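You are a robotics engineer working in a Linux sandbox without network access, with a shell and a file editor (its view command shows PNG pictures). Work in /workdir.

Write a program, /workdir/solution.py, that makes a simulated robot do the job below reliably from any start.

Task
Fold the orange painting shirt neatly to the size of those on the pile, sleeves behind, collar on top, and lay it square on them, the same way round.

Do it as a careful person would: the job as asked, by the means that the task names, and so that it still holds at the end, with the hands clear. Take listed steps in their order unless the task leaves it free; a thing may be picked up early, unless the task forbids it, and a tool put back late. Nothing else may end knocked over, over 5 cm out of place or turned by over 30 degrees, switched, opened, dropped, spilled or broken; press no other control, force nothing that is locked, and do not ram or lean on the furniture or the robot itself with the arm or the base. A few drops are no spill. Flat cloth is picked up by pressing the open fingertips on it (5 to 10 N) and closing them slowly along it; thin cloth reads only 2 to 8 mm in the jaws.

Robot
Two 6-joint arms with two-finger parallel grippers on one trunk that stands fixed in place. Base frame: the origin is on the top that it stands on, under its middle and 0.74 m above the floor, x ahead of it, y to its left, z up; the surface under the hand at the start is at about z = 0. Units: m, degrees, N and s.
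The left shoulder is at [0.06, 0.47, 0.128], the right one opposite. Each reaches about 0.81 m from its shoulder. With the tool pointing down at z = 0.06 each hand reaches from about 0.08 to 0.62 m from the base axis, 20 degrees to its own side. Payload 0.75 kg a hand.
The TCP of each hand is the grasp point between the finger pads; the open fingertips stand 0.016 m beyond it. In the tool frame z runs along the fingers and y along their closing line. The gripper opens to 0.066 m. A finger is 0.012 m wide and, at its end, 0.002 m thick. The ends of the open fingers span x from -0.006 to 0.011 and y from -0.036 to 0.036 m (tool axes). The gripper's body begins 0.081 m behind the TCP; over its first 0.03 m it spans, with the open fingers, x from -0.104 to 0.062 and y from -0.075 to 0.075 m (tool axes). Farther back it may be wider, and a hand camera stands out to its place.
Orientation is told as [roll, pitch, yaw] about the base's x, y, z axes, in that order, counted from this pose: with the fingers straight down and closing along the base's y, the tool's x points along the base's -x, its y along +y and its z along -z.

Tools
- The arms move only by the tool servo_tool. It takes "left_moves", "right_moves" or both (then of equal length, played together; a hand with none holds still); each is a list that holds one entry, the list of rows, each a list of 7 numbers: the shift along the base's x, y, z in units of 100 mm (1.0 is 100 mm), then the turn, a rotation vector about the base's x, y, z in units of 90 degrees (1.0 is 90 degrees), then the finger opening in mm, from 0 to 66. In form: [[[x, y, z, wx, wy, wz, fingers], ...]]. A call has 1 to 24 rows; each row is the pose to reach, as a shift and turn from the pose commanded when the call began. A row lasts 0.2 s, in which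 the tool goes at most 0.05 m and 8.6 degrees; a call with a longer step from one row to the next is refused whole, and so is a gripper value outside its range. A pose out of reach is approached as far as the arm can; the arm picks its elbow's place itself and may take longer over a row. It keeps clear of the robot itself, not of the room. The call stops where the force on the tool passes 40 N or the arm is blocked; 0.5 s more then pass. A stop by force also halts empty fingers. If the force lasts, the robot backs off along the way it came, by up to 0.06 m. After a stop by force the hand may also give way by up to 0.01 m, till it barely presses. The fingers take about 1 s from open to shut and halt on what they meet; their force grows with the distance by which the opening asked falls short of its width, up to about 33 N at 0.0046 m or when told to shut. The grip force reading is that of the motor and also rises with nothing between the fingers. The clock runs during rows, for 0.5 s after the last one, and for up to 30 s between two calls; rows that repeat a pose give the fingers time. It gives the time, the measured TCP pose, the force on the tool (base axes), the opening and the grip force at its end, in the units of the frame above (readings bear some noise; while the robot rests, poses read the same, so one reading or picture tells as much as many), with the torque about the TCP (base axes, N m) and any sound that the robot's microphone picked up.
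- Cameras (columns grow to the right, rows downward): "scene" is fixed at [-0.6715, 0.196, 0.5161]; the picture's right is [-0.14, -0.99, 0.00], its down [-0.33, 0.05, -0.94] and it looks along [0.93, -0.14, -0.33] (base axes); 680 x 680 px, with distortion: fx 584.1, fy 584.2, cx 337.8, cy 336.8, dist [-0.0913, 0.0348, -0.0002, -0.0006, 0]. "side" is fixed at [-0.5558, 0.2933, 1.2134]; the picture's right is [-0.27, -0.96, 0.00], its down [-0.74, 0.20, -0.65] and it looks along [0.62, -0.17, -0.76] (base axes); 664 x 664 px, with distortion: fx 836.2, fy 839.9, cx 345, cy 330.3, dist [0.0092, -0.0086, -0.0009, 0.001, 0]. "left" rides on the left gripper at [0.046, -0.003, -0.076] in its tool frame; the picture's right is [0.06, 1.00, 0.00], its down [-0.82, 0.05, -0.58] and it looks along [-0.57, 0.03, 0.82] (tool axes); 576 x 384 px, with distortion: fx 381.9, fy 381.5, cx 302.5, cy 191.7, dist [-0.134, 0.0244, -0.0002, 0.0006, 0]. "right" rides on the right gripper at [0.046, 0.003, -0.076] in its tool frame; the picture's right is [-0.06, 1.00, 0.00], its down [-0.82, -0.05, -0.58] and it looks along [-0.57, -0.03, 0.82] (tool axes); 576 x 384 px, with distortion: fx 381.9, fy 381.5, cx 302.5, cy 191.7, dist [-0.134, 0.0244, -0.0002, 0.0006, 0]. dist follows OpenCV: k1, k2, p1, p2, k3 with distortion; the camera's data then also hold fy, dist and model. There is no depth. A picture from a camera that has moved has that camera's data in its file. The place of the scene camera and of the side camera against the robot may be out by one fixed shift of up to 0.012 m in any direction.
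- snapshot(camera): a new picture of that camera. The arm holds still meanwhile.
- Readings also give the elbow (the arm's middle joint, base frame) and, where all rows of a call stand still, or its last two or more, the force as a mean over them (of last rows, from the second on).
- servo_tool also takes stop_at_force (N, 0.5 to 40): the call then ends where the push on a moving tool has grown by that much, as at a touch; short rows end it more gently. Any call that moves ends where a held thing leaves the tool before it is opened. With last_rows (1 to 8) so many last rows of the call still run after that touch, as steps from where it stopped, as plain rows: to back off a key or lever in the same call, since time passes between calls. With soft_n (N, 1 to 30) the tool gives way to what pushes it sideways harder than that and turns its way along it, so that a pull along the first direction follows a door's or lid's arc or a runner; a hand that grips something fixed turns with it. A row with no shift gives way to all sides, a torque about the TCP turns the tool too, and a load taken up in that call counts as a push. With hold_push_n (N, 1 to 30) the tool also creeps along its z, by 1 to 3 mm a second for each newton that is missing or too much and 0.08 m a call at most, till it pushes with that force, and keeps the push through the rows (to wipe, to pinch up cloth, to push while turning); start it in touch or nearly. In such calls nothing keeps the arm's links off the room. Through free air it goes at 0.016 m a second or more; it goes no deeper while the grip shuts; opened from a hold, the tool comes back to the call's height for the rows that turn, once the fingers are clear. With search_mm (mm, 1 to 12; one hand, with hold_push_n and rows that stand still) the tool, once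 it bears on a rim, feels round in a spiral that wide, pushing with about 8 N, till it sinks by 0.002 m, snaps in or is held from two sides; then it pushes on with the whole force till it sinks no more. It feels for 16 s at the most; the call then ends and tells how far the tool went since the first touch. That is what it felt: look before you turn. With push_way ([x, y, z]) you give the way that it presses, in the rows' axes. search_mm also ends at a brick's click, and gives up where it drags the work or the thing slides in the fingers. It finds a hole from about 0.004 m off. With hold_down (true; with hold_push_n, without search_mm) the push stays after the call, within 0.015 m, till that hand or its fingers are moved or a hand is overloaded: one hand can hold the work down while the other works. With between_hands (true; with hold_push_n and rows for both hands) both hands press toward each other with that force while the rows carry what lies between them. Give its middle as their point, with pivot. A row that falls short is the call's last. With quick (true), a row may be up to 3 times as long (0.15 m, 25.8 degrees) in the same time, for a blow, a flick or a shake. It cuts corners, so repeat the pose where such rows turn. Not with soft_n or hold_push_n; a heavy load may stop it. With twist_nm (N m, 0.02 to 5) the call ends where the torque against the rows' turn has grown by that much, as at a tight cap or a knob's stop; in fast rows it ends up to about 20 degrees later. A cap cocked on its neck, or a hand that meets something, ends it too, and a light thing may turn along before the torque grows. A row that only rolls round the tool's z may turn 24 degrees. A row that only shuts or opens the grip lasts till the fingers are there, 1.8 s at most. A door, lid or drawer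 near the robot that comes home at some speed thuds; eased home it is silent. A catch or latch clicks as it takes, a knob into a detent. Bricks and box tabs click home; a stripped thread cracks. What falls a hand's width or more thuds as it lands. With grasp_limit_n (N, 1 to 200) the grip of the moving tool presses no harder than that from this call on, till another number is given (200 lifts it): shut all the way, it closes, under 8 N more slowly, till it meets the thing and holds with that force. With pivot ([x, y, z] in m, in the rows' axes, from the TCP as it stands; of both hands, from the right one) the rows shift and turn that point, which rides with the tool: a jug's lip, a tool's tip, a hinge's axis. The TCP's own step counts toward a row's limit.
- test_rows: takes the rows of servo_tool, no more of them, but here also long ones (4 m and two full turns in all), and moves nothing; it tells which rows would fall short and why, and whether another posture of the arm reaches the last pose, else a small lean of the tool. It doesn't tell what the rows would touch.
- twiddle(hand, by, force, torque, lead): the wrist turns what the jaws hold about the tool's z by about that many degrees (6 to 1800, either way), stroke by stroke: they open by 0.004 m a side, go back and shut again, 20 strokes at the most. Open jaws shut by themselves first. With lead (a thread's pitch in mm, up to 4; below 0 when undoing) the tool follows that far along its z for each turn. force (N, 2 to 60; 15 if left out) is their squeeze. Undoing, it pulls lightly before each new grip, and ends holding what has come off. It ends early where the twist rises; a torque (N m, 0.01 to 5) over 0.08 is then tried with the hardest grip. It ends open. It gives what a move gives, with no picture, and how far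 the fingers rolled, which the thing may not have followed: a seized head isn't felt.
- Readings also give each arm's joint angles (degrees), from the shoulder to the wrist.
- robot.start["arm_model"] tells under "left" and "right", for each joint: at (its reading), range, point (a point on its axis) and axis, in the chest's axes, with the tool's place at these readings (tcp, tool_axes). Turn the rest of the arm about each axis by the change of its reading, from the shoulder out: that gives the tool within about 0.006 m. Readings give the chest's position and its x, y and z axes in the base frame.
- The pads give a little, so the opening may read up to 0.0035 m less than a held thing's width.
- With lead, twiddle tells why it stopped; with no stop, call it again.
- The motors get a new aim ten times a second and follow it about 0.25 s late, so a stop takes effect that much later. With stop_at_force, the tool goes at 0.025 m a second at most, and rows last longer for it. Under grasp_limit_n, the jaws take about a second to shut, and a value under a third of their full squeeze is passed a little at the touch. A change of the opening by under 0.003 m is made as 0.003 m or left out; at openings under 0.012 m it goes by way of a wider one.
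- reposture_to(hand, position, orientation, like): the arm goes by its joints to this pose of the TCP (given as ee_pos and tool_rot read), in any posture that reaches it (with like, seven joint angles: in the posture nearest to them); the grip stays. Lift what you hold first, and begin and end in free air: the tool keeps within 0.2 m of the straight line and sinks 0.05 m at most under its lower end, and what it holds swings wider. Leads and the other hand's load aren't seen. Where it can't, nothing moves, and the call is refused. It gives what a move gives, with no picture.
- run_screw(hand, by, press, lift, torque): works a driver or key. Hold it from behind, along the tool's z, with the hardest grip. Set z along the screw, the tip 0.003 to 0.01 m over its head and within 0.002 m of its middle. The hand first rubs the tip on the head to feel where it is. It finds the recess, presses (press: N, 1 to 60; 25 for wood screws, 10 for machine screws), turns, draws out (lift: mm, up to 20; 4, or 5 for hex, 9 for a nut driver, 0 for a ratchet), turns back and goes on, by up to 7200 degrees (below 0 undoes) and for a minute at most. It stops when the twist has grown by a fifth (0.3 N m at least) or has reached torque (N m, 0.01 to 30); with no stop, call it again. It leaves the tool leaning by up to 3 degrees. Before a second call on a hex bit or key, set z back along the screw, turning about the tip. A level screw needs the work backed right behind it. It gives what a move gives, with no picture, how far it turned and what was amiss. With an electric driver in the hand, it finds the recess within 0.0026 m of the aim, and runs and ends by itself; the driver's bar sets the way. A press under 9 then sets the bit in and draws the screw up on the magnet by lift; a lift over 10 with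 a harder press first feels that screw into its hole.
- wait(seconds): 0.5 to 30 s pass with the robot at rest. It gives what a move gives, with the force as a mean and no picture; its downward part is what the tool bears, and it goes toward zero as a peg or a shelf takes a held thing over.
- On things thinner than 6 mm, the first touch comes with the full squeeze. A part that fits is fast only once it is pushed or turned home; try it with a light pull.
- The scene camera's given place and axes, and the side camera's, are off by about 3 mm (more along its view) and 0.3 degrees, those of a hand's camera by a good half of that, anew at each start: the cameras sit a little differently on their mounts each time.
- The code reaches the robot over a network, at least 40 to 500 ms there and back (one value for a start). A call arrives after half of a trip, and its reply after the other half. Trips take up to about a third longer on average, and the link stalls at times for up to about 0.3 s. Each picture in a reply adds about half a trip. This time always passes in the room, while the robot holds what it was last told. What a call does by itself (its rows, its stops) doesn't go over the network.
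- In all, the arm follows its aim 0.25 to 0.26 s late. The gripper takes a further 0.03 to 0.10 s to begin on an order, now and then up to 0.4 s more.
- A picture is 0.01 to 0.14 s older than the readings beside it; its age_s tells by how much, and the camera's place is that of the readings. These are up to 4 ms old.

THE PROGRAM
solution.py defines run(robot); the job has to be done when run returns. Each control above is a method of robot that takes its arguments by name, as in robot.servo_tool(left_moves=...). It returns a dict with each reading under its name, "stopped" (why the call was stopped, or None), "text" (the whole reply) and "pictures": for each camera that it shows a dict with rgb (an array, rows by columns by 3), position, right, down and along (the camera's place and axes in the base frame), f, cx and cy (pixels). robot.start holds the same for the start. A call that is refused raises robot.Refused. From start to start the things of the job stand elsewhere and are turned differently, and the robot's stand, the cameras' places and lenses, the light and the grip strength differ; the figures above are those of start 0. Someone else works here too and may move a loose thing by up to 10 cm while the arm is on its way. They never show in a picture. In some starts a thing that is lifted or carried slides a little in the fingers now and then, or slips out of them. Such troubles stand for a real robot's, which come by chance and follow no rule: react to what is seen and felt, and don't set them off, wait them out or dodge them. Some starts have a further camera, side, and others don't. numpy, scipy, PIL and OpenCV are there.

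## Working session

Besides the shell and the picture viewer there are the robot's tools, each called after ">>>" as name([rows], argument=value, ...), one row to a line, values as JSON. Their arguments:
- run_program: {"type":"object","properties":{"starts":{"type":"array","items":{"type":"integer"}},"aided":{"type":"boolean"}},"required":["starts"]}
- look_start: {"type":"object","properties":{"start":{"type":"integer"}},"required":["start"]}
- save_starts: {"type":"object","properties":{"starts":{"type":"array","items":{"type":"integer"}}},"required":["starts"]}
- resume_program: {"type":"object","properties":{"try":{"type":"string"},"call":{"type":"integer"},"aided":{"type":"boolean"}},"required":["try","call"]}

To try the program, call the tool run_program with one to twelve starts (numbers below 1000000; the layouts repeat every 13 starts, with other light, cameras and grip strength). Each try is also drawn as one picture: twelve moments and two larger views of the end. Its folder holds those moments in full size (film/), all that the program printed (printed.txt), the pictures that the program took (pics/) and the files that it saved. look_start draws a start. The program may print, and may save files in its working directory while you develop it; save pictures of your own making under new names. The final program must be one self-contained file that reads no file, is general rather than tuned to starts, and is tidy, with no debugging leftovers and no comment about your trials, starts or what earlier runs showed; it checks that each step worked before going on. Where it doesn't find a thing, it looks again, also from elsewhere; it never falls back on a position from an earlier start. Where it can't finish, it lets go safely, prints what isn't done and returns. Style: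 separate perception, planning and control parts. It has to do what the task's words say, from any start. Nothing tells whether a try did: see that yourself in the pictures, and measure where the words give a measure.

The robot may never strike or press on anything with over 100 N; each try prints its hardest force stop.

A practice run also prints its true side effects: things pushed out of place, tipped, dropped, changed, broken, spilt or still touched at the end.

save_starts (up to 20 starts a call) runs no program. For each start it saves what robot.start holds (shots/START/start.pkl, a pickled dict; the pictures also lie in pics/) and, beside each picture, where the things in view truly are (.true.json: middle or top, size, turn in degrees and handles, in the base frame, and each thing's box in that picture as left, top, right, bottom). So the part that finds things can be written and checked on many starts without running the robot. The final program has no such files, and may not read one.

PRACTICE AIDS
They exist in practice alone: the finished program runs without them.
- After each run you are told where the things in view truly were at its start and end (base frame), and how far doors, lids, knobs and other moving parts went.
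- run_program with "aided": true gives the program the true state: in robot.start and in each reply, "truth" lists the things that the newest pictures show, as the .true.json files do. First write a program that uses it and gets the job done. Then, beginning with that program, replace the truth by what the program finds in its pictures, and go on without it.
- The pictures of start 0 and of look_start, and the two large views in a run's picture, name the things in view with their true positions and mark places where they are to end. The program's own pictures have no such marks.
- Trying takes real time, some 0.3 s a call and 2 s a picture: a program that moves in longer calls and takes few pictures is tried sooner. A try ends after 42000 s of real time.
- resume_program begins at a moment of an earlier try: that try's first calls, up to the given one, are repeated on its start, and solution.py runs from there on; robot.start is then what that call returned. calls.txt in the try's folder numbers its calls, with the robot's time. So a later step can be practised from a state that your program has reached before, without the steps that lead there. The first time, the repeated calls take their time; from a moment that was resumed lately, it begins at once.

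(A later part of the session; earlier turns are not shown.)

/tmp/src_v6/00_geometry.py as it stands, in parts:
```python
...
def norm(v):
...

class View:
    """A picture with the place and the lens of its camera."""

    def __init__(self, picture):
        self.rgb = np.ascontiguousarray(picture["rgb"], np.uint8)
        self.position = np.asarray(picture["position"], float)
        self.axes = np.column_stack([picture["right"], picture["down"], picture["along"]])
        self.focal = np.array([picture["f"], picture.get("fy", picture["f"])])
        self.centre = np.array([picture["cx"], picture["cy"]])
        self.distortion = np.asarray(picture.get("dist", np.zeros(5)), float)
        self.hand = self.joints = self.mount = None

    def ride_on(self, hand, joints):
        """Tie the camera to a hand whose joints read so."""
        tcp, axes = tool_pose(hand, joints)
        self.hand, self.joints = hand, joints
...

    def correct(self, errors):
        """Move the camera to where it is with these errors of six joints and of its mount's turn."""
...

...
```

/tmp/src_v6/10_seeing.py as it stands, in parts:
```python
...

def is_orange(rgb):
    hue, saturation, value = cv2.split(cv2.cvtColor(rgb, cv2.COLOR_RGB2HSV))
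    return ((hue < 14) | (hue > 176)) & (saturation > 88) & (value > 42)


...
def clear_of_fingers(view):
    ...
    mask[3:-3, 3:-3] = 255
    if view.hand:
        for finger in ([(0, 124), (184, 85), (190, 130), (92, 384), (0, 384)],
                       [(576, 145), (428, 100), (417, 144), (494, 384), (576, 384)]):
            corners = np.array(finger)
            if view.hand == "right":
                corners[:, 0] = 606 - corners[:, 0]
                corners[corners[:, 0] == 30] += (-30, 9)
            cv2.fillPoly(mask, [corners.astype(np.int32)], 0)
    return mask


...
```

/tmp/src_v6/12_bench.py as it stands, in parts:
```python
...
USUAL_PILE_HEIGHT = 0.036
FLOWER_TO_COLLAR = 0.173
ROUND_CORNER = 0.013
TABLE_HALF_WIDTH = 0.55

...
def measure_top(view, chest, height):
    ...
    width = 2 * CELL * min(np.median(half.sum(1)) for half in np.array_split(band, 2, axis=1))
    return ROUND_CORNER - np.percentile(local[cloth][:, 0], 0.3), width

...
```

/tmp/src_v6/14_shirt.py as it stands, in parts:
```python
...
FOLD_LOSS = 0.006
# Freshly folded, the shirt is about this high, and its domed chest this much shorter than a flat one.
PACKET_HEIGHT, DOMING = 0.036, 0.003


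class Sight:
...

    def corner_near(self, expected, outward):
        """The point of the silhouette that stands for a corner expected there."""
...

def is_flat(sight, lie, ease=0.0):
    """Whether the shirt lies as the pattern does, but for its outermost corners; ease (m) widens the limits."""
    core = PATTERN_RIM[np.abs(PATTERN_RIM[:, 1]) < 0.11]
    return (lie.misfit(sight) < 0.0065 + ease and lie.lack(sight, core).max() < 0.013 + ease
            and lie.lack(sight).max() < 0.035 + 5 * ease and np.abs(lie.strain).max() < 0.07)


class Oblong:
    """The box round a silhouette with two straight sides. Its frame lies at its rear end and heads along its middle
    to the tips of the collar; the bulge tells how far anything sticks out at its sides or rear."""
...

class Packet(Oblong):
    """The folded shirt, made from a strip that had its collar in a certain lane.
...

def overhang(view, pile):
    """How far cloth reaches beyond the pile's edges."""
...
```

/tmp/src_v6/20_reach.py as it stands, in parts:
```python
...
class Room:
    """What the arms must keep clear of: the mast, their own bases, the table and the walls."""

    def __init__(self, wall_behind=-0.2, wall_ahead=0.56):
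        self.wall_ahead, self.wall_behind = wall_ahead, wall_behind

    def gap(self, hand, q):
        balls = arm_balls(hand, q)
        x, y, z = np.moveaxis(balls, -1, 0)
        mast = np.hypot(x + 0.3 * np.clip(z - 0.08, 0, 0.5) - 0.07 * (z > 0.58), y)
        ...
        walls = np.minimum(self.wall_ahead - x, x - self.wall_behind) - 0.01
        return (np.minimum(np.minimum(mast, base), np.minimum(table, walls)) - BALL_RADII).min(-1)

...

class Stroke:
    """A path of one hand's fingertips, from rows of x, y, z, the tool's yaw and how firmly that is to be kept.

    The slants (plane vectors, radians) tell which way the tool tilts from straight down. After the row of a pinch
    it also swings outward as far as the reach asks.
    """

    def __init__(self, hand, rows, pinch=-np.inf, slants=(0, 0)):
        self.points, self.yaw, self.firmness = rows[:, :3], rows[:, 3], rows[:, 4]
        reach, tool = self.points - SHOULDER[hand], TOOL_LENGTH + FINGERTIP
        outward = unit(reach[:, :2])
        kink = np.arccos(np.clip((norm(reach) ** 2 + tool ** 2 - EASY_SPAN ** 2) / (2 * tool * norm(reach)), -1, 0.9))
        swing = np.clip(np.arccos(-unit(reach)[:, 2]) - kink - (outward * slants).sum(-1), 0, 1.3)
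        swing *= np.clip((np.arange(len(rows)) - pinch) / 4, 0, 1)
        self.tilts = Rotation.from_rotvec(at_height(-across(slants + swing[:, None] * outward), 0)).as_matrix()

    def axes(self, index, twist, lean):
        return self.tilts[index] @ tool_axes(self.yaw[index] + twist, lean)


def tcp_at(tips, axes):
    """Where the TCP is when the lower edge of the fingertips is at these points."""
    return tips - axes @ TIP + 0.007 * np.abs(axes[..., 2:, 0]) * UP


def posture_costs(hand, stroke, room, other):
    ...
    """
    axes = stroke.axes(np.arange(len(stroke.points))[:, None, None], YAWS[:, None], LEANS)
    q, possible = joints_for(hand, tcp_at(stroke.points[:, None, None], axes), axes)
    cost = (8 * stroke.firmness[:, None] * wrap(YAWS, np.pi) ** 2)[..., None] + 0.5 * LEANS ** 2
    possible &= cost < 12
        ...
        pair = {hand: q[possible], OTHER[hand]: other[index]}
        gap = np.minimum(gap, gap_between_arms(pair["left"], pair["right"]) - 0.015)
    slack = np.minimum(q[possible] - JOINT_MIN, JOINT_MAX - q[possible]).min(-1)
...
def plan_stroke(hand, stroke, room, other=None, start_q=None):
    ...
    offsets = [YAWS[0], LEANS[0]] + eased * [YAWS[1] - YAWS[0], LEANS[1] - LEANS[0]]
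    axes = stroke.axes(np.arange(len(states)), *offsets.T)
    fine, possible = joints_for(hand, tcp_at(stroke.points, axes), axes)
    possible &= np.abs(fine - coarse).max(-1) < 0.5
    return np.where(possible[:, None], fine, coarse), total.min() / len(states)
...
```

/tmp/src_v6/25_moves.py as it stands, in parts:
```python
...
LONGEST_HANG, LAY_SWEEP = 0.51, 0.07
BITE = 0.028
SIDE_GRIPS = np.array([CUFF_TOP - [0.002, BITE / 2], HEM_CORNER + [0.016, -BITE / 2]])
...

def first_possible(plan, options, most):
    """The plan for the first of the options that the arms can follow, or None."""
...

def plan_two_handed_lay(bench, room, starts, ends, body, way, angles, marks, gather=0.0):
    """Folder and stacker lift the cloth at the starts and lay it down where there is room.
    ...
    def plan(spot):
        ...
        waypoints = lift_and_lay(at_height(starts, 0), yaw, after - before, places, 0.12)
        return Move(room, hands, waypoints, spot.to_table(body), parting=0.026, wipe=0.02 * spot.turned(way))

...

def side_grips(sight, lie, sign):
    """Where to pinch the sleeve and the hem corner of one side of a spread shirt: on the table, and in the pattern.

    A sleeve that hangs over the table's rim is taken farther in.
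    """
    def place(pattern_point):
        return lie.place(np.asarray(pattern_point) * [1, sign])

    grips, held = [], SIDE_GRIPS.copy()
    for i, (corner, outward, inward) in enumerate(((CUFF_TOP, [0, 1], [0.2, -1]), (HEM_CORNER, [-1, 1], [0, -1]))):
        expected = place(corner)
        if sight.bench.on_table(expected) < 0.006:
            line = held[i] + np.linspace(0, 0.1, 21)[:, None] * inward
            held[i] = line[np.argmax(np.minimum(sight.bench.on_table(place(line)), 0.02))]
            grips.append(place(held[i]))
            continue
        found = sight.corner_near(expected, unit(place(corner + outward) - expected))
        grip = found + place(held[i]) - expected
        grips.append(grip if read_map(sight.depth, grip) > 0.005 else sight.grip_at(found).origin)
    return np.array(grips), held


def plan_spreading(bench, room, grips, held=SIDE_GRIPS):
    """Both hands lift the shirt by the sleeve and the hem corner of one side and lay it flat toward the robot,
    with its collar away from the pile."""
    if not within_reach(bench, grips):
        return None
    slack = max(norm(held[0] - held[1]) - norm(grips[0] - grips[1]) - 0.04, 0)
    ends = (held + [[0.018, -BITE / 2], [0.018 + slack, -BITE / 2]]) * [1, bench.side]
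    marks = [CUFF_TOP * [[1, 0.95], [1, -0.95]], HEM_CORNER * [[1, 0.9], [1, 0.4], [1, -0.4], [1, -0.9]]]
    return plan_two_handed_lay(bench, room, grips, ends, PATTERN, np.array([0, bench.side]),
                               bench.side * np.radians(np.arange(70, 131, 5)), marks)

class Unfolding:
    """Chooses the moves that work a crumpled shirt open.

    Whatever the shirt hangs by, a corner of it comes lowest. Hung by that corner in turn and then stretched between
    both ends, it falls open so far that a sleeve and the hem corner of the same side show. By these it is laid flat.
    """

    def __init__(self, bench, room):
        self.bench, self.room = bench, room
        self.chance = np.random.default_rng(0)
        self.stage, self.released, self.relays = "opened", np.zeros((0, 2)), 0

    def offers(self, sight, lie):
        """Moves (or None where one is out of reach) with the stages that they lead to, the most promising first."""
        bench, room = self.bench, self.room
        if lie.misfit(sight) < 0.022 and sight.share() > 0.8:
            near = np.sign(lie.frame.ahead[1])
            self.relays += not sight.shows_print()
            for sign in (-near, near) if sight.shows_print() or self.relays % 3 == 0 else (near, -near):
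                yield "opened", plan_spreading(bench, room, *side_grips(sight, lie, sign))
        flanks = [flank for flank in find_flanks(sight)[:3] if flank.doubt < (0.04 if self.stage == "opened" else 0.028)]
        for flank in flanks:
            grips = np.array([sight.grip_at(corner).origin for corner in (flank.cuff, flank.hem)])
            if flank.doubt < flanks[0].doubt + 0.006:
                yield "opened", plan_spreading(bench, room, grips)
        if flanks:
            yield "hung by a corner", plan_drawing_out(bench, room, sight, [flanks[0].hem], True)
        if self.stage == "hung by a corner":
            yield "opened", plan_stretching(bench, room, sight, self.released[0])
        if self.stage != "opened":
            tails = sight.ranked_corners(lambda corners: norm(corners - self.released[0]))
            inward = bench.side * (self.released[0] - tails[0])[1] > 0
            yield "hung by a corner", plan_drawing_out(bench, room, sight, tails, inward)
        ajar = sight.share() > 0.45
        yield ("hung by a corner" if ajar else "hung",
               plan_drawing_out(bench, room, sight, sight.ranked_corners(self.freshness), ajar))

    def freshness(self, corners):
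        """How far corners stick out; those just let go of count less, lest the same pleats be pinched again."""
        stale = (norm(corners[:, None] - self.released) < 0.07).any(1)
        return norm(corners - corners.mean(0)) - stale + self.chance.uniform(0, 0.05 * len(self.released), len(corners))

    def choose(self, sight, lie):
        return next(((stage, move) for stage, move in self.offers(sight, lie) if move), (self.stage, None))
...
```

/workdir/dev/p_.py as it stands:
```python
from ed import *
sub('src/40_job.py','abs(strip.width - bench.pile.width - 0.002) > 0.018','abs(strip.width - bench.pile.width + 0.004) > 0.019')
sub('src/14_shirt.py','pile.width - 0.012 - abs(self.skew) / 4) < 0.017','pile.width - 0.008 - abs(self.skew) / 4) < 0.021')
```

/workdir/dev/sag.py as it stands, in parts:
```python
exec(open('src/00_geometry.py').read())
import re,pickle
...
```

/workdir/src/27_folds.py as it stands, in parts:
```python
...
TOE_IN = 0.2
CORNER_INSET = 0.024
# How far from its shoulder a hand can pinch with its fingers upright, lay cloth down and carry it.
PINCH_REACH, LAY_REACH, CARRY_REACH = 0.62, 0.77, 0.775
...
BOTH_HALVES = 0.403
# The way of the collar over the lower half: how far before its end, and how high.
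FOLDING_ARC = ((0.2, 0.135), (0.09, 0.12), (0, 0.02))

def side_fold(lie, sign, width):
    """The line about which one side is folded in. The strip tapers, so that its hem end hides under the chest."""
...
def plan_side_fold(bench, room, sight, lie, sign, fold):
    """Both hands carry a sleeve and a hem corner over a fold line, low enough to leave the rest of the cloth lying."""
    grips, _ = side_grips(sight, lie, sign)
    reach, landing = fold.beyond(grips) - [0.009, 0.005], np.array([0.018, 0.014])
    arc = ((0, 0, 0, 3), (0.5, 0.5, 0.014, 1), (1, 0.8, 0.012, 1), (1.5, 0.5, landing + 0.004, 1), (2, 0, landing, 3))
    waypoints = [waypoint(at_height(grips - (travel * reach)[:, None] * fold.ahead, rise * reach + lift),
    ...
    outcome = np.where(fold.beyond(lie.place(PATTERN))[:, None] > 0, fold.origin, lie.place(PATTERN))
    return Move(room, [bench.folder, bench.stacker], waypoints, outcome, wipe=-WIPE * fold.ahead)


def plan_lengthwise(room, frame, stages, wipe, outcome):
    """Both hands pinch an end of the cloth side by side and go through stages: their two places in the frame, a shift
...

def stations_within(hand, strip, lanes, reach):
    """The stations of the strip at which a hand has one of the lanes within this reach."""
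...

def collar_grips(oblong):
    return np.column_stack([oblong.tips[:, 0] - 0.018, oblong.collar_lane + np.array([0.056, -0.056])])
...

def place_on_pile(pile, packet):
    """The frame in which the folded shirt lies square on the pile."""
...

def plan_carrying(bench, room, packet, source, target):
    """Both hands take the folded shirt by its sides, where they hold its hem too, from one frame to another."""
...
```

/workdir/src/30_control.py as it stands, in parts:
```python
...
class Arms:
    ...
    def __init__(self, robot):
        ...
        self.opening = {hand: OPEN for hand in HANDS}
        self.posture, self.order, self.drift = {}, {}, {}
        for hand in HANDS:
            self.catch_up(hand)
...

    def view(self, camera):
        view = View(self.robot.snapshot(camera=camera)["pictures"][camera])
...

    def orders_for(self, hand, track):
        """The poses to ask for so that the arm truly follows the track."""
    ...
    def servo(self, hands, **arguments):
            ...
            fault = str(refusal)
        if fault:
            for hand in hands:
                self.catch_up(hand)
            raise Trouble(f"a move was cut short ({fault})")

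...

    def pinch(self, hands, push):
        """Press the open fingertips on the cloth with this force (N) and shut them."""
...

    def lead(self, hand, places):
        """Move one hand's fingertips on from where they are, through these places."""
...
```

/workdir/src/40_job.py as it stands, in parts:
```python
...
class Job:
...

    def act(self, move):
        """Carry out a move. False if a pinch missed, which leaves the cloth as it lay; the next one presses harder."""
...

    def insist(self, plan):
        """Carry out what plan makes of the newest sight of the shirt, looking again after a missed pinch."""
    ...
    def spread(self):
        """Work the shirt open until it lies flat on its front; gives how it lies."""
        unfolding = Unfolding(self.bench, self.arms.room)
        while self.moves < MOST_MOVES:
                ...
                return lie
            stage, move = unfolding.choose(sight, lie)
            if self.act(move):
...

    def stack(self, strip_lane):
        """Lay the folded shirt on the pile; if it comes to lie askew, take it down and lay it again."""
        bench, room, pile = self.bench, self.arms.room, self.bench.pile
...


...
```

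```bash
cd /workdir/dev && cat > e1.py <<'E'
from ed import *
# ---------- seeing
sub('src/10_seeing.py','''def is_orange(rgb):
    hue, saturation, value = cv2.split(cv2.cvtColor(rgb, cv2.COLOR_RGB2HSV))
    return ((hue < 14) | (hue > 176)) & (saturation > 88) & (value > 42)
''','''class WhiteBalance:
    """Takes a camera's colour cast out of its pictures, going by the white table."""

    def __init__(self):
        self.casts = []

    def apply(self, view):
        colours = view.sample(at_height(lattice([0.1, -0.5], [0.38, 0.5], 0.01), 0)).reshape(-1, 3).astype(float)
        colours = colours[colours.min(1) > 20]
        if len(colours) > 300:
            colours = colours[colours[:, 1] >= np.percentile(colours[:, 1], 60)]
            self.casts.append(np.median(colours / colours[:, 1:2], 0))
        if self.casts:
            view.rgb = np.clip(view.rgb / np.median(self.casts, 0), 0, 255).astype(np.uint8)


def is_orange(rgb):
    hue, saturation, value = cv2.split(cv2.cvtColor(rgb, cv2.COLOR_RGB2HSV))
    return ((hue < 14) | (hue > 176)) & (saturation > 80) & (value > 42)
''')
sub('src/10_seeing.py','''    if view.hand:
        for finger in ([(0, 124), (184, 85), (190, 130), (92, 384), (0, 384)],
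                       [(576, 145), (428, 100), (417, 144), (494, 384), (576, 384)]):
            corners = np.array(finger)
            if view.hand == "right":
                corners[:, 0] = 606 - corners[:, 0]
                corners[corners[:, 0] == 30] += (-30, 9)
            cv2.fillPoly(mask, [corners.astype(np.int32)], 0)
''','''    for finger in ([(0, 124), (184, 85), (190, 130), (92, 384), (0, 384)],
                   [(576, 145), (428, 100), (417, 144), (494, 384), (576, 384)]):
        corners = np.array(finger)
        if view.hand == "right":
            corners[:, 0] = 606 - corners[:, 0]
            corners[corners[:, 0] == 30] += (-30, 9)
        cv2.fillPoly(mask, [corners.astype(np.int32)], 0)
''')
# ---------- bench
f='src/12_bench.py'
sub(f,'FLOWER_TO_COLLAR = 0.173\nROUND_CORNER = 0.013\n','''FLOWER_TO_COLLAR = 0.18
# The rounded rear end and sides of a shirt on the pile reach this much farther than they are seen to from above.
ROUND_END, ROUND_SIDES = 0.013, 0.004
''')
sub(f,'return ROUND_CORNER - np.percentile(local[cloth][:, 0], 0.3), width','return ROUND_END - np.percentile(local[cloth][:, 0], 0.3), ROUND_SIDES + width')
# ---------- shirt
f='src/14_shirt.py'
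sub(f,'''# Freshly folded, the shirt is about this high, and its domed chest this much shorter than a flat one.
PACKET_HEIGHT, DOMING = 0.036, 0.003
''','''# Freshly folded, the shirt is about this high, and its flower lies at this place of the pattern.
PACKET_HEIGHT, FLOWER = 0.036, np.array([0.27, 0])
# The hands that carry the collar over the strip see its hem from this far back.
HEM_VIEW = 0.115
''')
sub(f,'''    def corner_near(self, expected, outward):''','''    def bite(self, point, outward, depth):
        """The place on a line through the point that lies so deep inside the cloth's edge; farther in where the
        fingers would have no room at the edge."""
        line = point + np.arange(0.025, -0.1, -0.001)[:, None] * outward
        fit = (read_map(self.leeway, line + depth * outward) > 0) & (self.bench.on_table(line) > 0.034)
        fit &= norm(line + 0.01 * outward) > MAST_FOOT + 0.032
        return line[np.argmax(fit)] if fit.any() else point

    def corner_near(self, expected, outward):''')
between(f,'def is_flat(','class Oblong','''def is_flat(sight, lie, ease=0.0):
    """Whether the shirt's body lies as the pattern does, whatever the sleeves do; ease (m) widens the limits."""
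    lanes, lack = np.abs(PATTERN_RIM[:, 1]), lie.lack(sight)
    body, excess = lack[lanes < ARMPIT[1] + 0.003], np.maximum(-lie.depth(sight.rim), 0)
    return (body.mean() + excess.mean() < 0.0044 + ease / 2 and max(body.max(), excess.max()) < 0.03 + 2 * ease
            and lack[lanes < 0.11].max() < 0.015 + ease and np.abs(lie.strain).max() < 0.07)


''')
between(f,'class Packet(','def overhang','''def find_hem(views, pile, expected):
    """The frame of a strip that lies about as expected, from pictures of its hem end; None if that is not clear."""
    xy = expected.to_table(lattice([-0.08, -0.17], [HEM_VIEW - 0.045, 0.17], CELL))
    cloth = np.any([is_orange(view.sample(at_height(xy, 0.008))) for view in views], 0) & (pile.distance(xy) > 0.01)
    for part in blobs(morph(cloth, cv2.MORPH_OPEN, 2), 300)[:1]:
        lanes = np.nonzero(part.any(0))[0]
        ends = expected.to_local(xy[part.argmax(0)[lanes], lanes])
        ends = ends[ends[:, 0] < np.median(ends[:, 0]) + 0.02]
        ends = ends[len(ends) // 8:-len(ends) // 8]
        hem = Frame(expected.to_table(ends.mean(0)), expected.angle - np.arctan(np.polyfit(*ends.T[::-1], 1)[0]))
        local = hem.to_local(xy[part])
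        right, left = np.percentile(local[local[:, 0] < 0.03, 1], [1, 99])
        middle = hem.to_table([-CELL / 2, (left + right) / 2])
        if abs(left - right - pile.width + 0.02) < 0.04 and abs(hem.angle - expected.angle) < 0.45:
            swing = -expected.to_local(middle)[1] / pile.length
            return Frame(middle, (hem.angle + expected.angle + swing) / 2)
    return None


class Packet(Oblong):
    """The folded shirt, made from a strip that had its collar in a certain lane.

    The skew tells how far its upper half lies to the left of the lower one, the stray how far its collar ends from
    where the chest says it should. Where the pile hides the collar's tips, the chest stands in for them.
    """

    def __init__(self, sight, chest, strip_lane):
        super().__init__(sight, chest.angle)
        self.chest, self.strip_lane = chest, strip_lane
        neckline = chest.to_table(np.vstack([COLLAR_TIP * [[1, 1], [1, -1]], NAPE]) - FLOWER)
        self.collar_free = sight.bench.pile.distance(neckline).min() > 0.02
        expected = self.frame.to_local(neckline[:2])
        if not self.collar_free:
            self.tips, self.length = expected, expected[:, 0].mean()
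        self.collar_lane = (self.tips[:, 1].mean() + expected[:, 1].mean()) / 2
        self.stray = max(np.abs(self.tips - expected)[:, 0].max(), -read_map(sight.leeway, neckline[2]))
        self.skew = 2 * (self.collar_lane + strip_lane)

    def is_sound(self, pile, ease):
        """Whether it is neat, apart from how its halves lie on each other."""
        return (-0.021 - ease < self.width - pile.width < 0.021 + ease + abs(self.skew) / 4
                and self.bulge < 0.012 + ease and self.stray < 0.017 + ease)

    def is_square(self, pile, ease):
        return (abs(self.length - pile.length) < 0.016 + ease and abs(self.skew) < 0.026 + 2 * ease
                and abs(self.collar_lane) < 0.016 + ease)

    def frame_with(self, chest):
        """Where the packet lies if its chest is seen there."""
        return Frame(chest.to_table(self.chest.to_local(self.frame.origin)),
                     self.frame.angle + chest.angle - self.chest.angle)


''')
# ---------- reach
f='src/20_reach.py'
sub(f,'''    """What the arms must keep clear of: the mast, their own bases, the table and the walls."""

    def __init__(self, wall_behind=-0.2, wall_ahead=0.56):
        self.wall_ahead, self.wall_behind = wall_ahead, wall_behind
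''','''    """What the arms must keep clear of: the mast, their own bases, the table and the walls.

    The caution widens the berth round the robot's own parts after a move has fallen short.
    """

    def __init__(self, wall_behind=-0.2, wall_ahead=0.56):
        self.wall_ahead, self.wall_behind, self.caution = wall_ahead, wall_behind, 0.0
''')
sub(f,'''        return (np.minimum(np.minimum(mast, base), np.minimum(table, walls)) - BALL_RADII).min(-1)''',
'''        robot = np.minimum(mast - 0.01 * fingers, base) - self.caution
        return (np.minimum(robot, np.minimum(table, walls)) - BALL_RADII).min(-1)''')
sub(f,'''gap_between_arms(pair["left"], pair["right"]) - 0.015)''','''gap_between_arms(pair["left"], pair["right"]) - 0.015 - room.caution)''')
between(f,'class Stroke','def tcp_at','''class Stroke:
    """A path of one hand's fingertips, from rows of x, y, z, the tool's yaw and how firmly that is to be kept.

    The slants (plane vectors, radians) tell which way the tool tilts from straight down. Up to the row of a pinch
    the hand stands off the path along its closing line; after it, the tool swings outward as far as the reach asks.
    """

    def __init__(self, hand, rows, pinch=-np.inf, slants=(0, 0), standoff=(0, 0)):
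        self.points, self.yaw, self.firmness = rows[:, :3], rows[:, 3], rows[:, 4]
        self.standoffs = (np.arange(len(rows)) <= pinch)[:, None] * at_height(standoff, 0)
        reach, tool = self.points - SHOULDER[hand], TOOL_LENGTH + FINGERTIP
        outward = unit(reach[:, :2])
        kink = np.arccos(np.clip((norm(reach) ** 2 + tool ** 2 - EASY_SPAN ** 2) / (2 * tool * norm(reach)), -1, 0.9))
        swing = np.clip(np.arccos(-unit(reach)[:, 2]) - kink - (outward * slants).sum(-1), 0, 1.3)
        swing *= np.clip((np.arange(len(rows)) - pinch) / 4, 0, 1)
        self.tilts = Rotation.from_rotvec(at_height(-across(slants + swing[:, None] * outward), 0)).as_matrix()

    def pose(self, index, twist, lean):
        axes = self.tilts[index] @ tool_axes(self.yaw[index] + twist, lean)
        closing = unit(axes[..., 1] * [1, 1, 0])
        tips = self.points[index] + closing * (closing * self.standoffs[index]).sum(-1, keepdims=True)
        return tcp_at(tips, axes), axes


''')
sub(f,'''    axes = stroke.axes(np.arange(len(stroke.points))[:, None, None], YAWS[:, None], LEANS)
    q, possible = joints_for(hand, tcp_at(stroke.points[:, None, None], axes), axes)
''','''    q, possible = joints_for(hand, *stroke.pose(np.arange(len(stroke.points))[:, None, None], YAWS[:, None], LEANS))
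''')
sub(f,'''    axes = stroke.axes(np.arange(len(states)), *offsets.T)
    fine, possible = joints_for(hand, tcp_at(stroke.points, axes), axes)
''','''    fine, possible = joints_for(hand, *stroke.pose(np.arange(len(states)), *offsets.T))
''')
# ---------- moves
f='src/25_moves.py'
between(f,'BITE = 0.028','def first_possible','''# At an edge, the fingers meet so far inside the cloth. The hand moves in by this share of its opening as they shut,
# so that the inner finger hardly drags the cloth and the outer one sweeps all its layers up.
BITE, SCOOP = 0.02, 1 / 3
SIDE_GRIPS = np.array([CUFF_TOP - [0.002, BITE], HEM_CORNER + [0.018, -BITE]])


class Move:
    """Joint tracks that come down on the first waypoint, pinch there, let go at the last and draw back.

    Outward points from the pinch over the cloth's edge. The fingers begin at the opening and let go by the parting;
    the wipe then brushes the pinched bit flat. Two hands that work close together toe in (radians), which keeps their
    wrists apart. The outcome outlines where the cloth is to lie afterwards. A move that aims at a hem (a frame)
    pauses where the hands see it.
    """

    def __init__(self, room, hands, waypoints, outcome, outward=(0, 0), opening=0.039, parting=0.022, wipe=(0, 0),
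                 toe_in=0.0, hem=None):
        def displaced(rows, shift, rise):
            return np.hstack([rows[:, :3] + at_height(shift, rise), rows[:, 3:]])

        first, last = waypoints[0], waypoints[-1]
        approach = trace([displaced(first, (0, 0), HOVER), displaced(first, (0, 0), 0.004)])
        carry = trace([first, displaced(first, (0, 0), LOW), *waypoints[1:]])[1:]
        wiping = [displaced(last, wipe, 0.003)] if np.any(wipe) else []
        self.rows = np.concatenate([approach, carry, trace([last, *wiping, displaced(last, wipe, HOVER)])[1:]])
        self.pinch = self.pause = len(approach) - 1
        self.release = self.pinch + len(carry)
        if hem:
            self.pause = np.nonzero(hem.beyond(self.rows[..., :2]).mean(1) > HEM_VIEW - 0.002)[0][-1]
        self.room, self.hands, self.outcome, self.toe_in, self.hem = room, hands, outcome, toe_in, hem
        self.opening, self.parting, self.starts, self.ends = 1000 * opening, 1000 * parting, first[:, :2], last[:, :2]
        self.standoffs = SCOOP * opening * np.broadcast_to(outward, self.starts.shape)
        self.tracks, self.cost = self.plan(0, {hand: PARKED for hand in HANDS if hand not in hands})
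        self.cost += sum(16 * (1 + tool_pose(hand, track[self.pinch])[1][2, 2]) for hand, track in self.tracks.items())

    def plan(self, first, now):
        rows = self.rows[first:]
        slants = self.toe_in * unit((rows[:, ::-1] - rows)[..., :2])
        return plan_strokes({hand: Stroke(hand, rows[:, i], self.pinch - first, slants[:, i], self.standoffs[i])
                             for i, hand in enumerate(self.hands)}, self.room, now)

    def aim_at(self, hem):
        """Bend the path after the pause toward where the hem really lies."""
        rows = self.rows[self.pause:]
        shares = np.clip(np.arange(len(rows)) / 3, 0, 1)[:, None]
        rows[..., :2] += shares[..., None] * (hem.to_table(self.hem.to_local(rows[..., :2])) - rows[..., :2])
        rows[..., 3] += shares * (hem.angle - self.hem.angle)
        rest, _ = self.plan(self.pause, {hand: track[self.pause] for hand, track in self.tracks.items()})
        for hand, track in self.tracks.items():
            track[self.pause:] = rest[hand]
        self.outcome = hem.to_table(self.hem.to_local(self.outcome))


''')
sub(f,'def plan_two_handed_lay(bench, room, starts, ends, body, way, angles, marks, gather=0.0):','def plan_two_handed_lay(bench, room, starts, ends, body, way, angles, marks, gather=0.0, outward=(0, 0)):')
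sub(f,'''        return Move(room, hands, waypoints, spot.to_table(body), parting=0.026, wipe=0.02 * spot.turned(way))''',
'''        return Move(room, hands, waypoints, spot.to_table(body), outward, parting=0.026, wipe=0.02 * spot.turned(way))''')
between(f,'def side_grips','class Unfolding','''def side_grips(sight, lie, sign):
    """About where to pinch the sleeve and the hem corner of one side of a spread shirt."""
    def place(pattern_point):
        return lie.place(np.asarray(pattern_point) * [1, sign])

    grips = place(SIDE_GRIPS)
    for i, (corner, outward) in enumerate(((CUFF_TOP, [0, 1]), (HEM_CORNER, [-1, 1]))):
        expected = place(corner)
        if min(sight.bench.on_table(expected), sight.bench.clearance(expected)) > 0.006:
            found = sight.corner_near(expected, unit(place(corner + outward) - expected))
            grip = grips[i] + found - expected
            grips[i] = grip if read_map(sight.depth, grip) > 0.005 else sight.grip_at(found).origin
    return grips


def plan_spreading(bench, room, sight, grips, sign, tuck=0.0):
    """Both hands lift the shirt by the sleeve and the hem corner of one side and lay it flat toward the robot,
    with its collar away from the pile. The tuck tells how far short of its end the sleeve is taken."""
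    outward = sign * across(unit(grips[0] - grips[1]))
    bites = np.array([sight.bite(grip, outward, BITE) for grip in grips])
    if not within_reach(bench, bites):
        return None
    held = SIDE_GRIPS - np.outer(np.maximum((grips - bites) @ outward + [tuck, 0], 0), [0, 1])
    slack = max(norm(held[0] - held[1]) - norm(bites[0] - bites[1]) - 0.04, 0)
    ends = (held + [[0.018, -0.006], [0.018 + slack, -0.006]]) * [1, bench.side]
    marks = [CUFF_TOP * [[1, 0.95], [1, -0.95]], HEM_CORNER * [[1, 0.95], [1, 0.4], [1, -0.4], [1, -0.9]]]
    return plan_two_handed_lay(bench, room, bites, ends, PATTERN, np.array([0, bench.side]),
                               bench.side * np.radians(np.arange(70, 131, 5)), marks, outward=outward)


''')
between(f,'class Unfolding','    def freshness','''class Unfolding:
    """Chooses the moves that work a crumpled shirt open.

    Whatever the shirt hangs by, a corner of it comes lowest. Hung by that corner in turn and then stretched between
    both ends, it falls open so far that a sleeve and the hem corner of the same side show. By these it is laid flat.
    If laying it again and again does not help, its body is twisted and is hung out by a sleeve.
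    """

    def __init__(self, bench, room, seed):
        self.bench, self.room = bench, room
        self.chance = np.random.default_rng(seed)
        self.stage, self.released, self.spreads = "opened", np.zeros((0, 2)), 0

    def spreading_offers(self, sight, lie, flanks):
        bench, room = self.bench, self.room
        if lie.misfit(sight) < 0.022 and sight.share() > 0.8:
            near = np.sign(lie.frame.ahead[1])
            for sign in (-near, near) if sight.shows_print() else (near, -near):
                grips = side_grips(sight, lie, sign)
                tuck = SIDE_GRIPS[0, 1] - sign * lie.in_pattern(grips[0])[1]
                yield plan_spreading(bench, room, sight, grips, sign, tuck * (tuck > 0.025))
        for flank in flanks:
            if flank.doubt < flanks[0].doubt + 0.006:
                grips = np.array([sight.grip_at(corner).origin for corner in (flank.cuff, flank.hem)])
                yield plan_spreading(bench, room, sight, grips, flank.sign)

    def offers(self, sight, lie):
        """Moves (or None where one is out of reach) with the stages that they lead to, the most promising first."""
        bench, room, hung = self.bench, self.room, self.stage.startswith("hung")
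        flanks = [flank for flank in find_flanks(sight)[:3] if flank.doubt < (0.028 if hung else 0.04)]
        if self.spreads < 4 - sight.shows_print() or (is_flat(sight, lie) and self.spreads < 6):
            yield from (("spread", move) for move in self.spreading_offers(sight, lie, flanks))
        else:
            yield "hung by a corner", plan_drawing_out(bench, room, sight, [flank.cuff for flank in flanks], False)
        if flanks:
            yield "hung by a corner", plan_drawing_out(bench, room, sight, [flanks[0].hem], True)
        if self.stage == "hung by a corner":
            yield "opened", plan_stretching(bench, room, sight, self.released[0])
        if hung:
            tails = sight.ranked_corners(lambda corners: norm(corners - self.released[0]))
            inward = bench.side * (self.released[0] - tails[0])[1] > 0
            yield "hung by a corner", plan_drawing_out(bench, room, sight, tails, inward)
        ajar = sight.share() > 0.45
        yield ("hung by a corner" if ajar else "hung",
               plan_drawing_out(bench, room, sight, sight.ranked_corners(self.freshness), ajar))

''')
between(f,'    def choose(',None,'''    def choose(self, sight, lie, skip):
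        """The best offer after skipping so many, as far as there are any."""
        possible = ((stage, move) for stage, move in self.offers(sight, lie) if move)
        return [(self.stage, None), *itertools.islice(possible, skip + 1)][-1]

    def note(self, stage, move):
        self.stage, self.released, self.spreads = stage, move.ends, (self.spreads + 1) * (stage == "spread")


''')
# ---------- folds
f='src/27_folds.py'
between(f,'# The way of the collar','def side_fold','''# The shoulders are pinched this far beside the middle of the collar.
SHOULDER_LANE = 0.066


''')
sub(f,'''    grips, _ = side_grips(sight, lie, sign)
    reach, landing = fold.beyond(grips) - [0.009, 0.005], np.array([0.018, 0.014])
''','''    grips = np.array([sight.bite(grip, fold.ahead, BITE) for grip in side_grips(sight, lie, sign)])
    reach, landing = fold.beyond(grips) - [0.004, 0.001], np.array([0.018, 0.014])
''')
sub(f,'waypoints, outcome, wipe=-WIPE * fold.ahead)','waypoints, outcome, fold.ahead, wipe=-WIPE * fold.ahead)')
between(f,'def plan_lengthwise','def stations_within','''def plan_lengthwise(room, frame, stages, outward, wipe, outcome, hem=None):
    """Both hands pinch an end of the cloth side by side and go through stages: their two places in the frame, a shift
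    along it and a height."""
    firmness = np.r_[3, np.ones(len(stages) - 2), 3]
    waypoints = [waypoint(at_height(frame.to_table(places + [shift, 0]), height), frame.angle + np.pi / 2, firm)
                 for (places, shift, height), firm in zip(stages, firmness)]
    toe_in = TOE_IN + 3 * max(0.13 - np.ptp(stages[0][0][:, 1]), 0)
    return cheapest(lambda *hands: Move(room, hands, waypoints, frame.to_table(outcome), outward * frame.ahead,
                                        wipe=wipe * frame.ahead, toe_in=toe_in, hem=hem), itertools.permutations(HANDS))


''')
between(f,'def collar_grips','def place_on_pile','''def shoulder_grips(oblong):
    """Where to pinch the shoulders beside the collar, and how far the collar's tips reach beyond that."""
    lanes = oblong.collar_lane + SHOULDER_LANE * np.array([1, -1])
    grips = np.column_stack([np.maximum(oblong.limits(lanes)[1], oblong.tips[:, 0] - 0.016) - BITE, lanes])
    return grips, oblong.length - grips[:, 0].mean()


def closing_stages(pile, places, lead, hem):
    """The stages that bring the collar, which leads the hands so far, over a hem at that station and lay it down."""
    end = hem - (2 * pile.length - BOTH_HALVES - lead)
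    return [(places, hem + HEM_VIEW, 0.128), (places, end + 0.085, 0.118), (places, end, 0.02)]


def plan_towing(bench, room, strip):
    """Draw the strip by its hem, over the pile if need be, until both hands can reach its collar."""
    lanes = strip.lanes(0.02, CORNER_INSET)
    grips = np.column_stack([strip.limits(lanes)[0] + BITE, lanes])
    tow = np.clip(strip.length - 0.008 - stations_within(bench.stacker, strip, lanes, PINCH_REACH).max(),
                  0.05, -stations_within(bench.folder, strip, lanes, LAY_REACH).min())
    landing = bench.pile.height + 0.026 if bench.pile.distance(strip.places(-tow, lanes)).min() < 0.06 else LOW
    stages = [(grips, 0, 0), (grips, 0.01, 0.08), (grips, 0.03 - tow, 0.09), (grips, -tow, landing)]
    return plan_lengthwise(room, strip.frame, stages, -1, -0.02, strip.corners() - [tow, 0])


def plan_half_fold(bench, room, strip):
    """Draw the strip off the pile by its shoulders, then fold them over its hem, which brings the chest on top."""
    grips, lead = shoulder_grips(strip)
    abreast, lanes = grips - [grips[:, 0].mean(), 0], grips[:, 1]
    stations = np.arange(-0.1, strip.length, 0.002)
    crowded = bench.pile.distance(strip.places(stations[:, None], np.linspace(-0.07, 0.07, 5))).min(1) < 0.03
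    clear, trail = stations[crowded].max(initial=stations[0]) + 0.05, BOTH_HALVES - 0.007 - lead

    def plan(reach):
        farthest = stations_within(bench.stacker, strip, lanes, reach).max()
        # Lifting the shoulders higher draws the strip on as well, where the reach runs out.
        gain = np.clip(clear + trail - farthest, 0, 0.045)
        turn_back, height = min(clear + trail - gain, farthest), 0.12 + 1.4 * gain
        hem = turn_back + gain - trail
        stages = [(grips, 0, 0), (grips, 0.044, 0.06), *[(abreast, turn_back, height)] * 2,
                  *closing_stages(bench.pile, abreast * [-1, 1], lead, hem)]
        outcome = box([hem - 0.055, -strip.width / 2], [hem + 0.18, strip.width / 2])
        return plan_lengthwise(room, strip.frame, stages, 1, -WIPE, outcome,
                               Frame(strip.places(hem, 0), strip.frame.angle))

    return first_possible(plan, zip(CARRY_REACH - np.arange(0, 0.08, 0.02)), 4)


def plan_refolding(bench, room, packet):
    """Peel the upper half of the folded shirt back by its shoulders and lay it down again, true and to length."""
    hem = Frame(packet.places(BOTH_HALVES - packet.length, -packet.skew / 2), packet.frame.angle + np.pi)
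    grips, lead = shoulder_grips(packet)
    grips = hem.to_local(packet.frame.to_table(grips))
    closing = closing_stages(bench.pile, np.outer(packet.strip_lane + SHOULDER_LANE * np.array([-1, 1]), [0, 1]), lead, 0)
    outcome = hem.to_local(packet.frame.to_table(packet.corners()))
    return plan_lengthwise(room, hem, [(grips, 0, 0), (grips, 0.085, 0.118), *closing], -1, -WIPE, outcome, hem)


''')
between(f,'def plan_carrying',None,'''def plan_carrying(bench, room, packet):
    """Both hands take the folded shirt by its sides, where they hold its hem too, and lay it on the pile."""
    source, target = packet.frame, place_on_pile(bench.pile, packet)
    signs = np.sign(bench.side * target.ahead[0]) * np.array([1, -1])
    station = min(BOTH_HALVES - packet.length - 0.03, packet.length - 0.075)
    held = np.column_stack([[station] * 2, packet.lanes(station, SIDE_BITE)[(signs > 0).astype(int)]])
    grips, ends = source.to_table(held), target.to_table(held)
    laying = laying_path(ends, held[:, 0], target.ahead, 0.015, bench.pile.height + 0.016)
    before, after = wrap(bearing(np.array([grips[0] - grips[1], ends[0] - ends[1]])) - bench.side * np.pi / 2)
    waypoints = lift_and_lay(at_height(grips, 0.004), source.angle, after - before, laying, 0.5,
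                             ((0.05, 0.4), (0.15, 0.9), (0.45, 1), (0.75, 1)))
    return Move(room, [bench.folder, bench.stacker], waypoints, target.to_table(packet.corners()),
                np.outer(signs, across(source.ahead)), opening=0.054, parting=0.026,
                wipe=0.025 * np.outer(signs, across(target.ahead)), toe_in=TOE_IN)


''')
sub(f,'CORNER_INSET = 0.024\n','CORNER_INSET, SIDE_BITE = 0.024, 0.028\n')
# ---------- control
f='src/30_control.py'
sub(f,'''        self.posture, self.order, self.drift = {}, {}, {}
''','''        self.balance = {hand: WhiteBalance() for hand in HANDS}
        self.posture, self.order, self.drift = {}, {}, {}
''')
between(f,'    def view(self, camera)','    def orders_for','''    def view(self, hand):
        view = View(self.robot.snapshot(camera=hand)["pictures"][hand], hand, self.read_joints(hand))
        view.correct(self.errors[hand])
        self.balance[hand].apply(view)
        return view

''')
sub(f,'''        if fault:
            for hand in hands:
''','''        if fault:
            self.room.caution = min(self.room.caution + 0.005, 0.015) * (fault == "it fell short")
            for hand in hands:
''')
between(f,'    def pinch(','    def lead(','''    def approach(self, move):
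        """Set the open fingers down where a move begins."""
        self.take_up({hand: track[0] for hand, track in move.tracks.items()}, move.opening)
        for hand in move.hands:
            self.anchor(hand)
        self.follow(move, np.r_[1:move.pinch + 1], move.opening)

    def pinch(self, move, push):
        """Press the fingertips on the cloth with this force (N) and shut them slowly; False if a hand stays empty."""
        shares = np.r_[np.zeros(7), 0.16, 0.32, 0.48, 0.64, 1]
        starts = {hand: self.tip(hand, True) for hand in move.hands}
        sweeps = {hand: at_height(spot - self.tip(hand)[:2], 0) for hand, spot in zip(move.hands, move.starts)}
        moves = {f"{hand}_moves": [[[*(10 * share * sweep).tolist(), 0, 0, 0, (1 - share) * move.opening]
                                    for share in shares.tolist()]] for hand, sweep in sweeps.items()}
        self.opening.update(dict.fromkeys(move.hands, 0.0))
        self.servo(move.hands, **moves, hold_push_n=push, push_way=[0, 0, -1])
        for hand, sweep in sweeps.items():
            tcp, axes = self.order[hand]
            self.order[hand] = tcp + sweep + ((self.tip(hand, True) - starts[hand])[2] - 0.001) * UP, axes
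            tcp, axes = tool_pose(hand, self.posture[hand])
            self.posture[hand] = joints_for(hand, tcp + sweep, axes)[0]
        return all(self.holds(hand) for hand in move.hands)

    def follow(self, move, rows, openings):
        self.play({hand: track[rows] for hand, track in move.tracks.items()}, dict.fromkeys(move.hands, openings))

    def back_out(self, move):
        """Undo a pinch and draw back."""
        self.follow(move, np.r_[move.pinch, move.pinch, move.pinch:-1:-1], move.opening)

    def finish(self, move):
        """Carry the cloth on from the move's pause, let go and draw back."""
        rows = np.r_[move.pause + 1:move.release + 1, move.release, move.release:len(move.rows)]
        self.follow(move, rows, np.where(np.arange(len(rows)) <= move.release - move.pause, 0, move.parting))

''')
f='src/00_geometry.py'
between(f,'class View:','    def correct','''class View:
    """A picture from the camera on a hand whose joints read so, with the camera's place and lens."""

    def __init__(self, picture, hand, joints):
        self.rgb = np.ascontiguousarray(picture["rgb"], np.uint8)
        self.position = np.asarray(picture["position"], float)
        self.axes = np.column_stack([picture["right"], picture["down"], picture["along"]])
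        self.focal = np.array([picture["f"], picture.get("fy", picture["f"])])
        self.centre = np.array([picture["cx"], picture["cy"]])
        self.distortion = np.asarray(picture.get("dist", np.zeros(5)), float)
        tcp, axes = tool_pose(hand, joints)
        self.hand, self.joints = hand, joints
        self.mount = axes.T @ (self.position - tcp), axes.T @ self.axes

''')
# ---------- job
f='src/40_job.py'
between(f,'    def act(','    def insist','''    def take_hold(self, move):
        """Pinch the cloth where a move begins. False if that failed, which leaves the cloth as it lay."""
        try:
            self.arms.approach(move)
        except Trouble:
            self.let_go()
            return False
        if self.arms.pinch(move, 9 if self.misses else 7):
            return True
        self.arms.back_out(move)
        return False

    def act(self, move):
        """Carry out a move; False if the hands got no hold."""
        if move is None:
            raise Trouble("the shirt is out of reach")
        self.moves += 1
        if not self.take_hold(move):
            self.misses += 1
            return False
        if move.hem:
            self.arms.follow(move, np.r_[move.pinch + 1:move.pause + 1], 0)
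            hem = find_hem([self.arms.view(hand) for hand in HANDS], self.bench.pile, move.hem)
            if hem:
                first_possible(move.aim_at, [[hem]], 1)
        self.arms.finish(move)
        self.expected, self.misses, self.arms.room.caution = move.outcome, 0, 0.0
        return True

''')
sub(f,'Unfolding(self.bench, self.arms.room)','Unfolding(self.bench, self.arms.room, self.moves)')
sub(f,'unfolding.choose(sight, lie)','unfolding.choose(sight, lie, self.misses // 2)')
between(f,'    def stack(','def run(','''    def stack(self, strip_lane):
        """Lay the folded shirt on the pile and see that it lies square on it."""
        pile = self.bench.pile
        for _ in range(3):
            packet = self.square_up(strip_lane)
            self.stacked = True
            if self.act(plan_carrying(self.bench, self.arms.room, packet)):
                break
            self.stacked = False
        else:
            raise Trouble("the fingers got no hold on the folded shirt")
        chest, view = self.chest_on(pile.corners(), pile.height + PACKET_HEIGHT, pile.frame.origin)
        if chest is None:
            raise Trouble("the shirt came open on the pile")
        lying, target, middle = packet.frame_with(chest), place_on_pile(pile, packet), [packet.length / 2, 0]
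        shift = np.abs(target.to_local(lying.to_table(middle)) - middle).max()
        if max(overhang(view, pile), shift, 0.11 * abs(wrap(lying.angle - target.angle))) > 0.016 + self.ease():
            raise Trouble("the shirt does not lie square on the pile")


''')
E
cp -r ../src /tmp/src_v6b; ./py e1.py && ./build.sh && awk 'length>120' ../solution.py; cat t_reach.py tr.sh fsum.sh
```

```text
built
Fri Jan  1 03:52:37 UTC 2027
    closing = closing_stages(bench.pile, np.outer(packet.strip_lane + SHOULDER_LANE * np.array([-1, 1]), [0, 1]), lead, 0)
                    spot, top = np.array([0.25, bench.side * (0.28 if hand == bench.folder else 0.15)]), max(tip[2], 0.3)
from ld import *
import lib,json,time
lib.log=lambda *a: os.environ.get('V') and print('   ',*a)
exec(os.environ.get('X',''),lib.__dict__)
def bench_of(k):
    if k>=100:
        r=np.random.default_rng(k); wall=k%2
        while True:
            front=r.uniform(.56,.65) if wall else r.uniform(.39,.47)
            c=np.array([front-r.uniform(.34,.46),-r.uniform(.15,.31)] if wall else [front-r.uniform(.22,.31),r.uniform(.17,.3)]); a=np.radians(r.uniform(-33,33)+180*(1-wall))
            b=Bench(Pile(Frame(c-.0645*heading(a),a),.036,.049,.176),[(front-.69,not wall),(front,bool(wall))])
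            if b.pile.distance(np.zeros(2))>.075 and b.pile.distance(SHOULDER[b.stacker][:2])>.115: print(f' {k} lay',round(front,2),c.round(2),round(np.degrees(a)),end=' '); return b
    T=[t for f in glob.glob(f'/workdir/shots/{k}/pics/*.true.json')+glob.glob(f'/workdir/shots/{k+13}/pics/*.true.json') for t in json.load(open(f))['things']]
    p=max([t for t in T if 'folded' in t['name']],key=lambda t:t['centre'][2]); a=np.radians(p['yaw']+90)
    front={1:.582,7:.594,2:.452,5:.401,6:.457,11:.448,12:.399}.get(k%13,.644); wall=p['centre'][1]<0
    return Bench(Pile(Frame(np.array(p['centre'][:2])-.0645*heading(a),a),.036,.049,.176),[(front-.69,not wall),(front,wall)])
def painted(b,mask):
    s=Sight(b,.004); s.rgb[:]=200; s.rgb[mask]=(190,95,55); s.quality[:]=1; s.trace_cloth(); return s
def ob(b,poly,a): return Oblong(painted(b,polygon_mask(poly)),a)
def desc(m):
    out=f'cost {m.cost:.2f} n {m.count}'
    for i,(h,t) in enumerate(m.tracks.items()):
        p,A=tool_pose(h,t); out+=f' | {h[0]}'
        for r,w in ((m.pinch,m.waypoints[0]),(m.release,m.waypoints[-1])):
            out+=f' r{norm((p[r]-SHOULDER[h])[:2]):.2f} tilt{np.degrees(np.arccos(-A[r,2,2])):.0f} tw{np.degrees(wrap(bearing(A[r,:2,1])-np.pi/2-w[i,3],np.pi)):.0f}'
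    return out
if __name__=='__main__':
  for k in map(int,sys.argv[1:] or range(13)):
    b=bench_of(k); room=Room(*b.walls)
    m=plan_spreading(b,room,np.array([[.35,.2*b.side],[.33,-.12*b.side]])); o=m.outcome
    f=Frame((o[0]+o[-1])/2,bearing(o[8]-(o[0]+o[-1])/2)); print(' ',k,'lay',f.origin.round(2),np.degrees(f.angle).round())
    lie=Lie(f)
    for sign in (-b.side,b.side):
        fold=side_fold(lie,sign,.176)
        try: plan_side_fold(b,room,painted(b,lie.depth(MAP_XY)>0),lie,sign,fold)
        except Trouble as e: print('  side',e)
        lie=Lie(f,lie.folds+[fold])
    st=Oblong(painted(b,lie.depth(MAP_XY)>0),f.angle)
    try:
        m=plan_towing(b,room,st); tow=st.length-st.frame.beyond(m.outcome).max(); print(f'  tow {tow:.2f}',desc(m))
        top=Oblong(painted(b,(lie.depth(MAP_XY+tow*f.ahead)>0)&(b.pile.distance(MAP_XY)>.02)),f.angle)
        m=plan_half_fold(b,room,top); print(f'  fold h {m.waypoints[2][0,2]:.2f} gap {b.pile.distance(around(m.outcome,.01)).min():.3f}',desc(m))
        p=ob(b,m.outcome,f.angle+np.pi); T=place_on_pile(b.pile,p)
        p.tips=np.array([[.23,.05],[.23,-.05]]); p.collar_lane=0; p.skew=.02; p.excess=lambda pile:0; p.width=.188
        try: print('  refold',desc(plan_refolding(b,room,p)))
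        except Trouble: print('  refold NO')
        m=plan_carrying(b,room,p,p.frame,T); print('  carry',desc(m))
        m=plan_clearing(b,room); print('  clear',round(m.cost,2),end='')
        m=plan_carrying(b,room,p,T,p.frame); print('  back',desc(m))
    except Trouble as e: print('  ',e)
#!/bin/bash
cd /workdir/dev; export OMP_NUM_THREADS=1 OPENBLAS_NUM_THREADS=1; (./py t_reach.py 0 1 2 3 4 5 6 > /tmp/a.txt 2>&1 & ./py t_reach.py 7 8 9 10 11 12 > /tmp/b.txt 2>&1; wait); cat /tmp/a.txt /tmp/b.txt | sed 's/tilt/t/g; s/ tw-\?[0-3]\b//g; s/cost //; s/ n [0-9]*//; s/ 0\./ ./g; s/r0\././g' | tr -d '\n' | sed 's/\([0-9]* lay\)/\n\1/g'; echo
#!/bin/bash
for d in /tmp/runs/fake_start*; do echo ${d##*start}: $(grep -h "^VAR\|^MOVE\|noplan\|LETGO\|TRANSFER\|held False" $d/log.txt | awk '{print $1=="MOVE"? substr($2,1,4) : ($1=="noplan"? "!" substr($2,1,4) : ($1=="VAR"? $2"="$3$4 : ($1=="held"? "MISS" : "["substr($0,index($0,":")+1,70)"]")))}' | tr '\n' ' ' | cut -c1-${2:-420}); done
```

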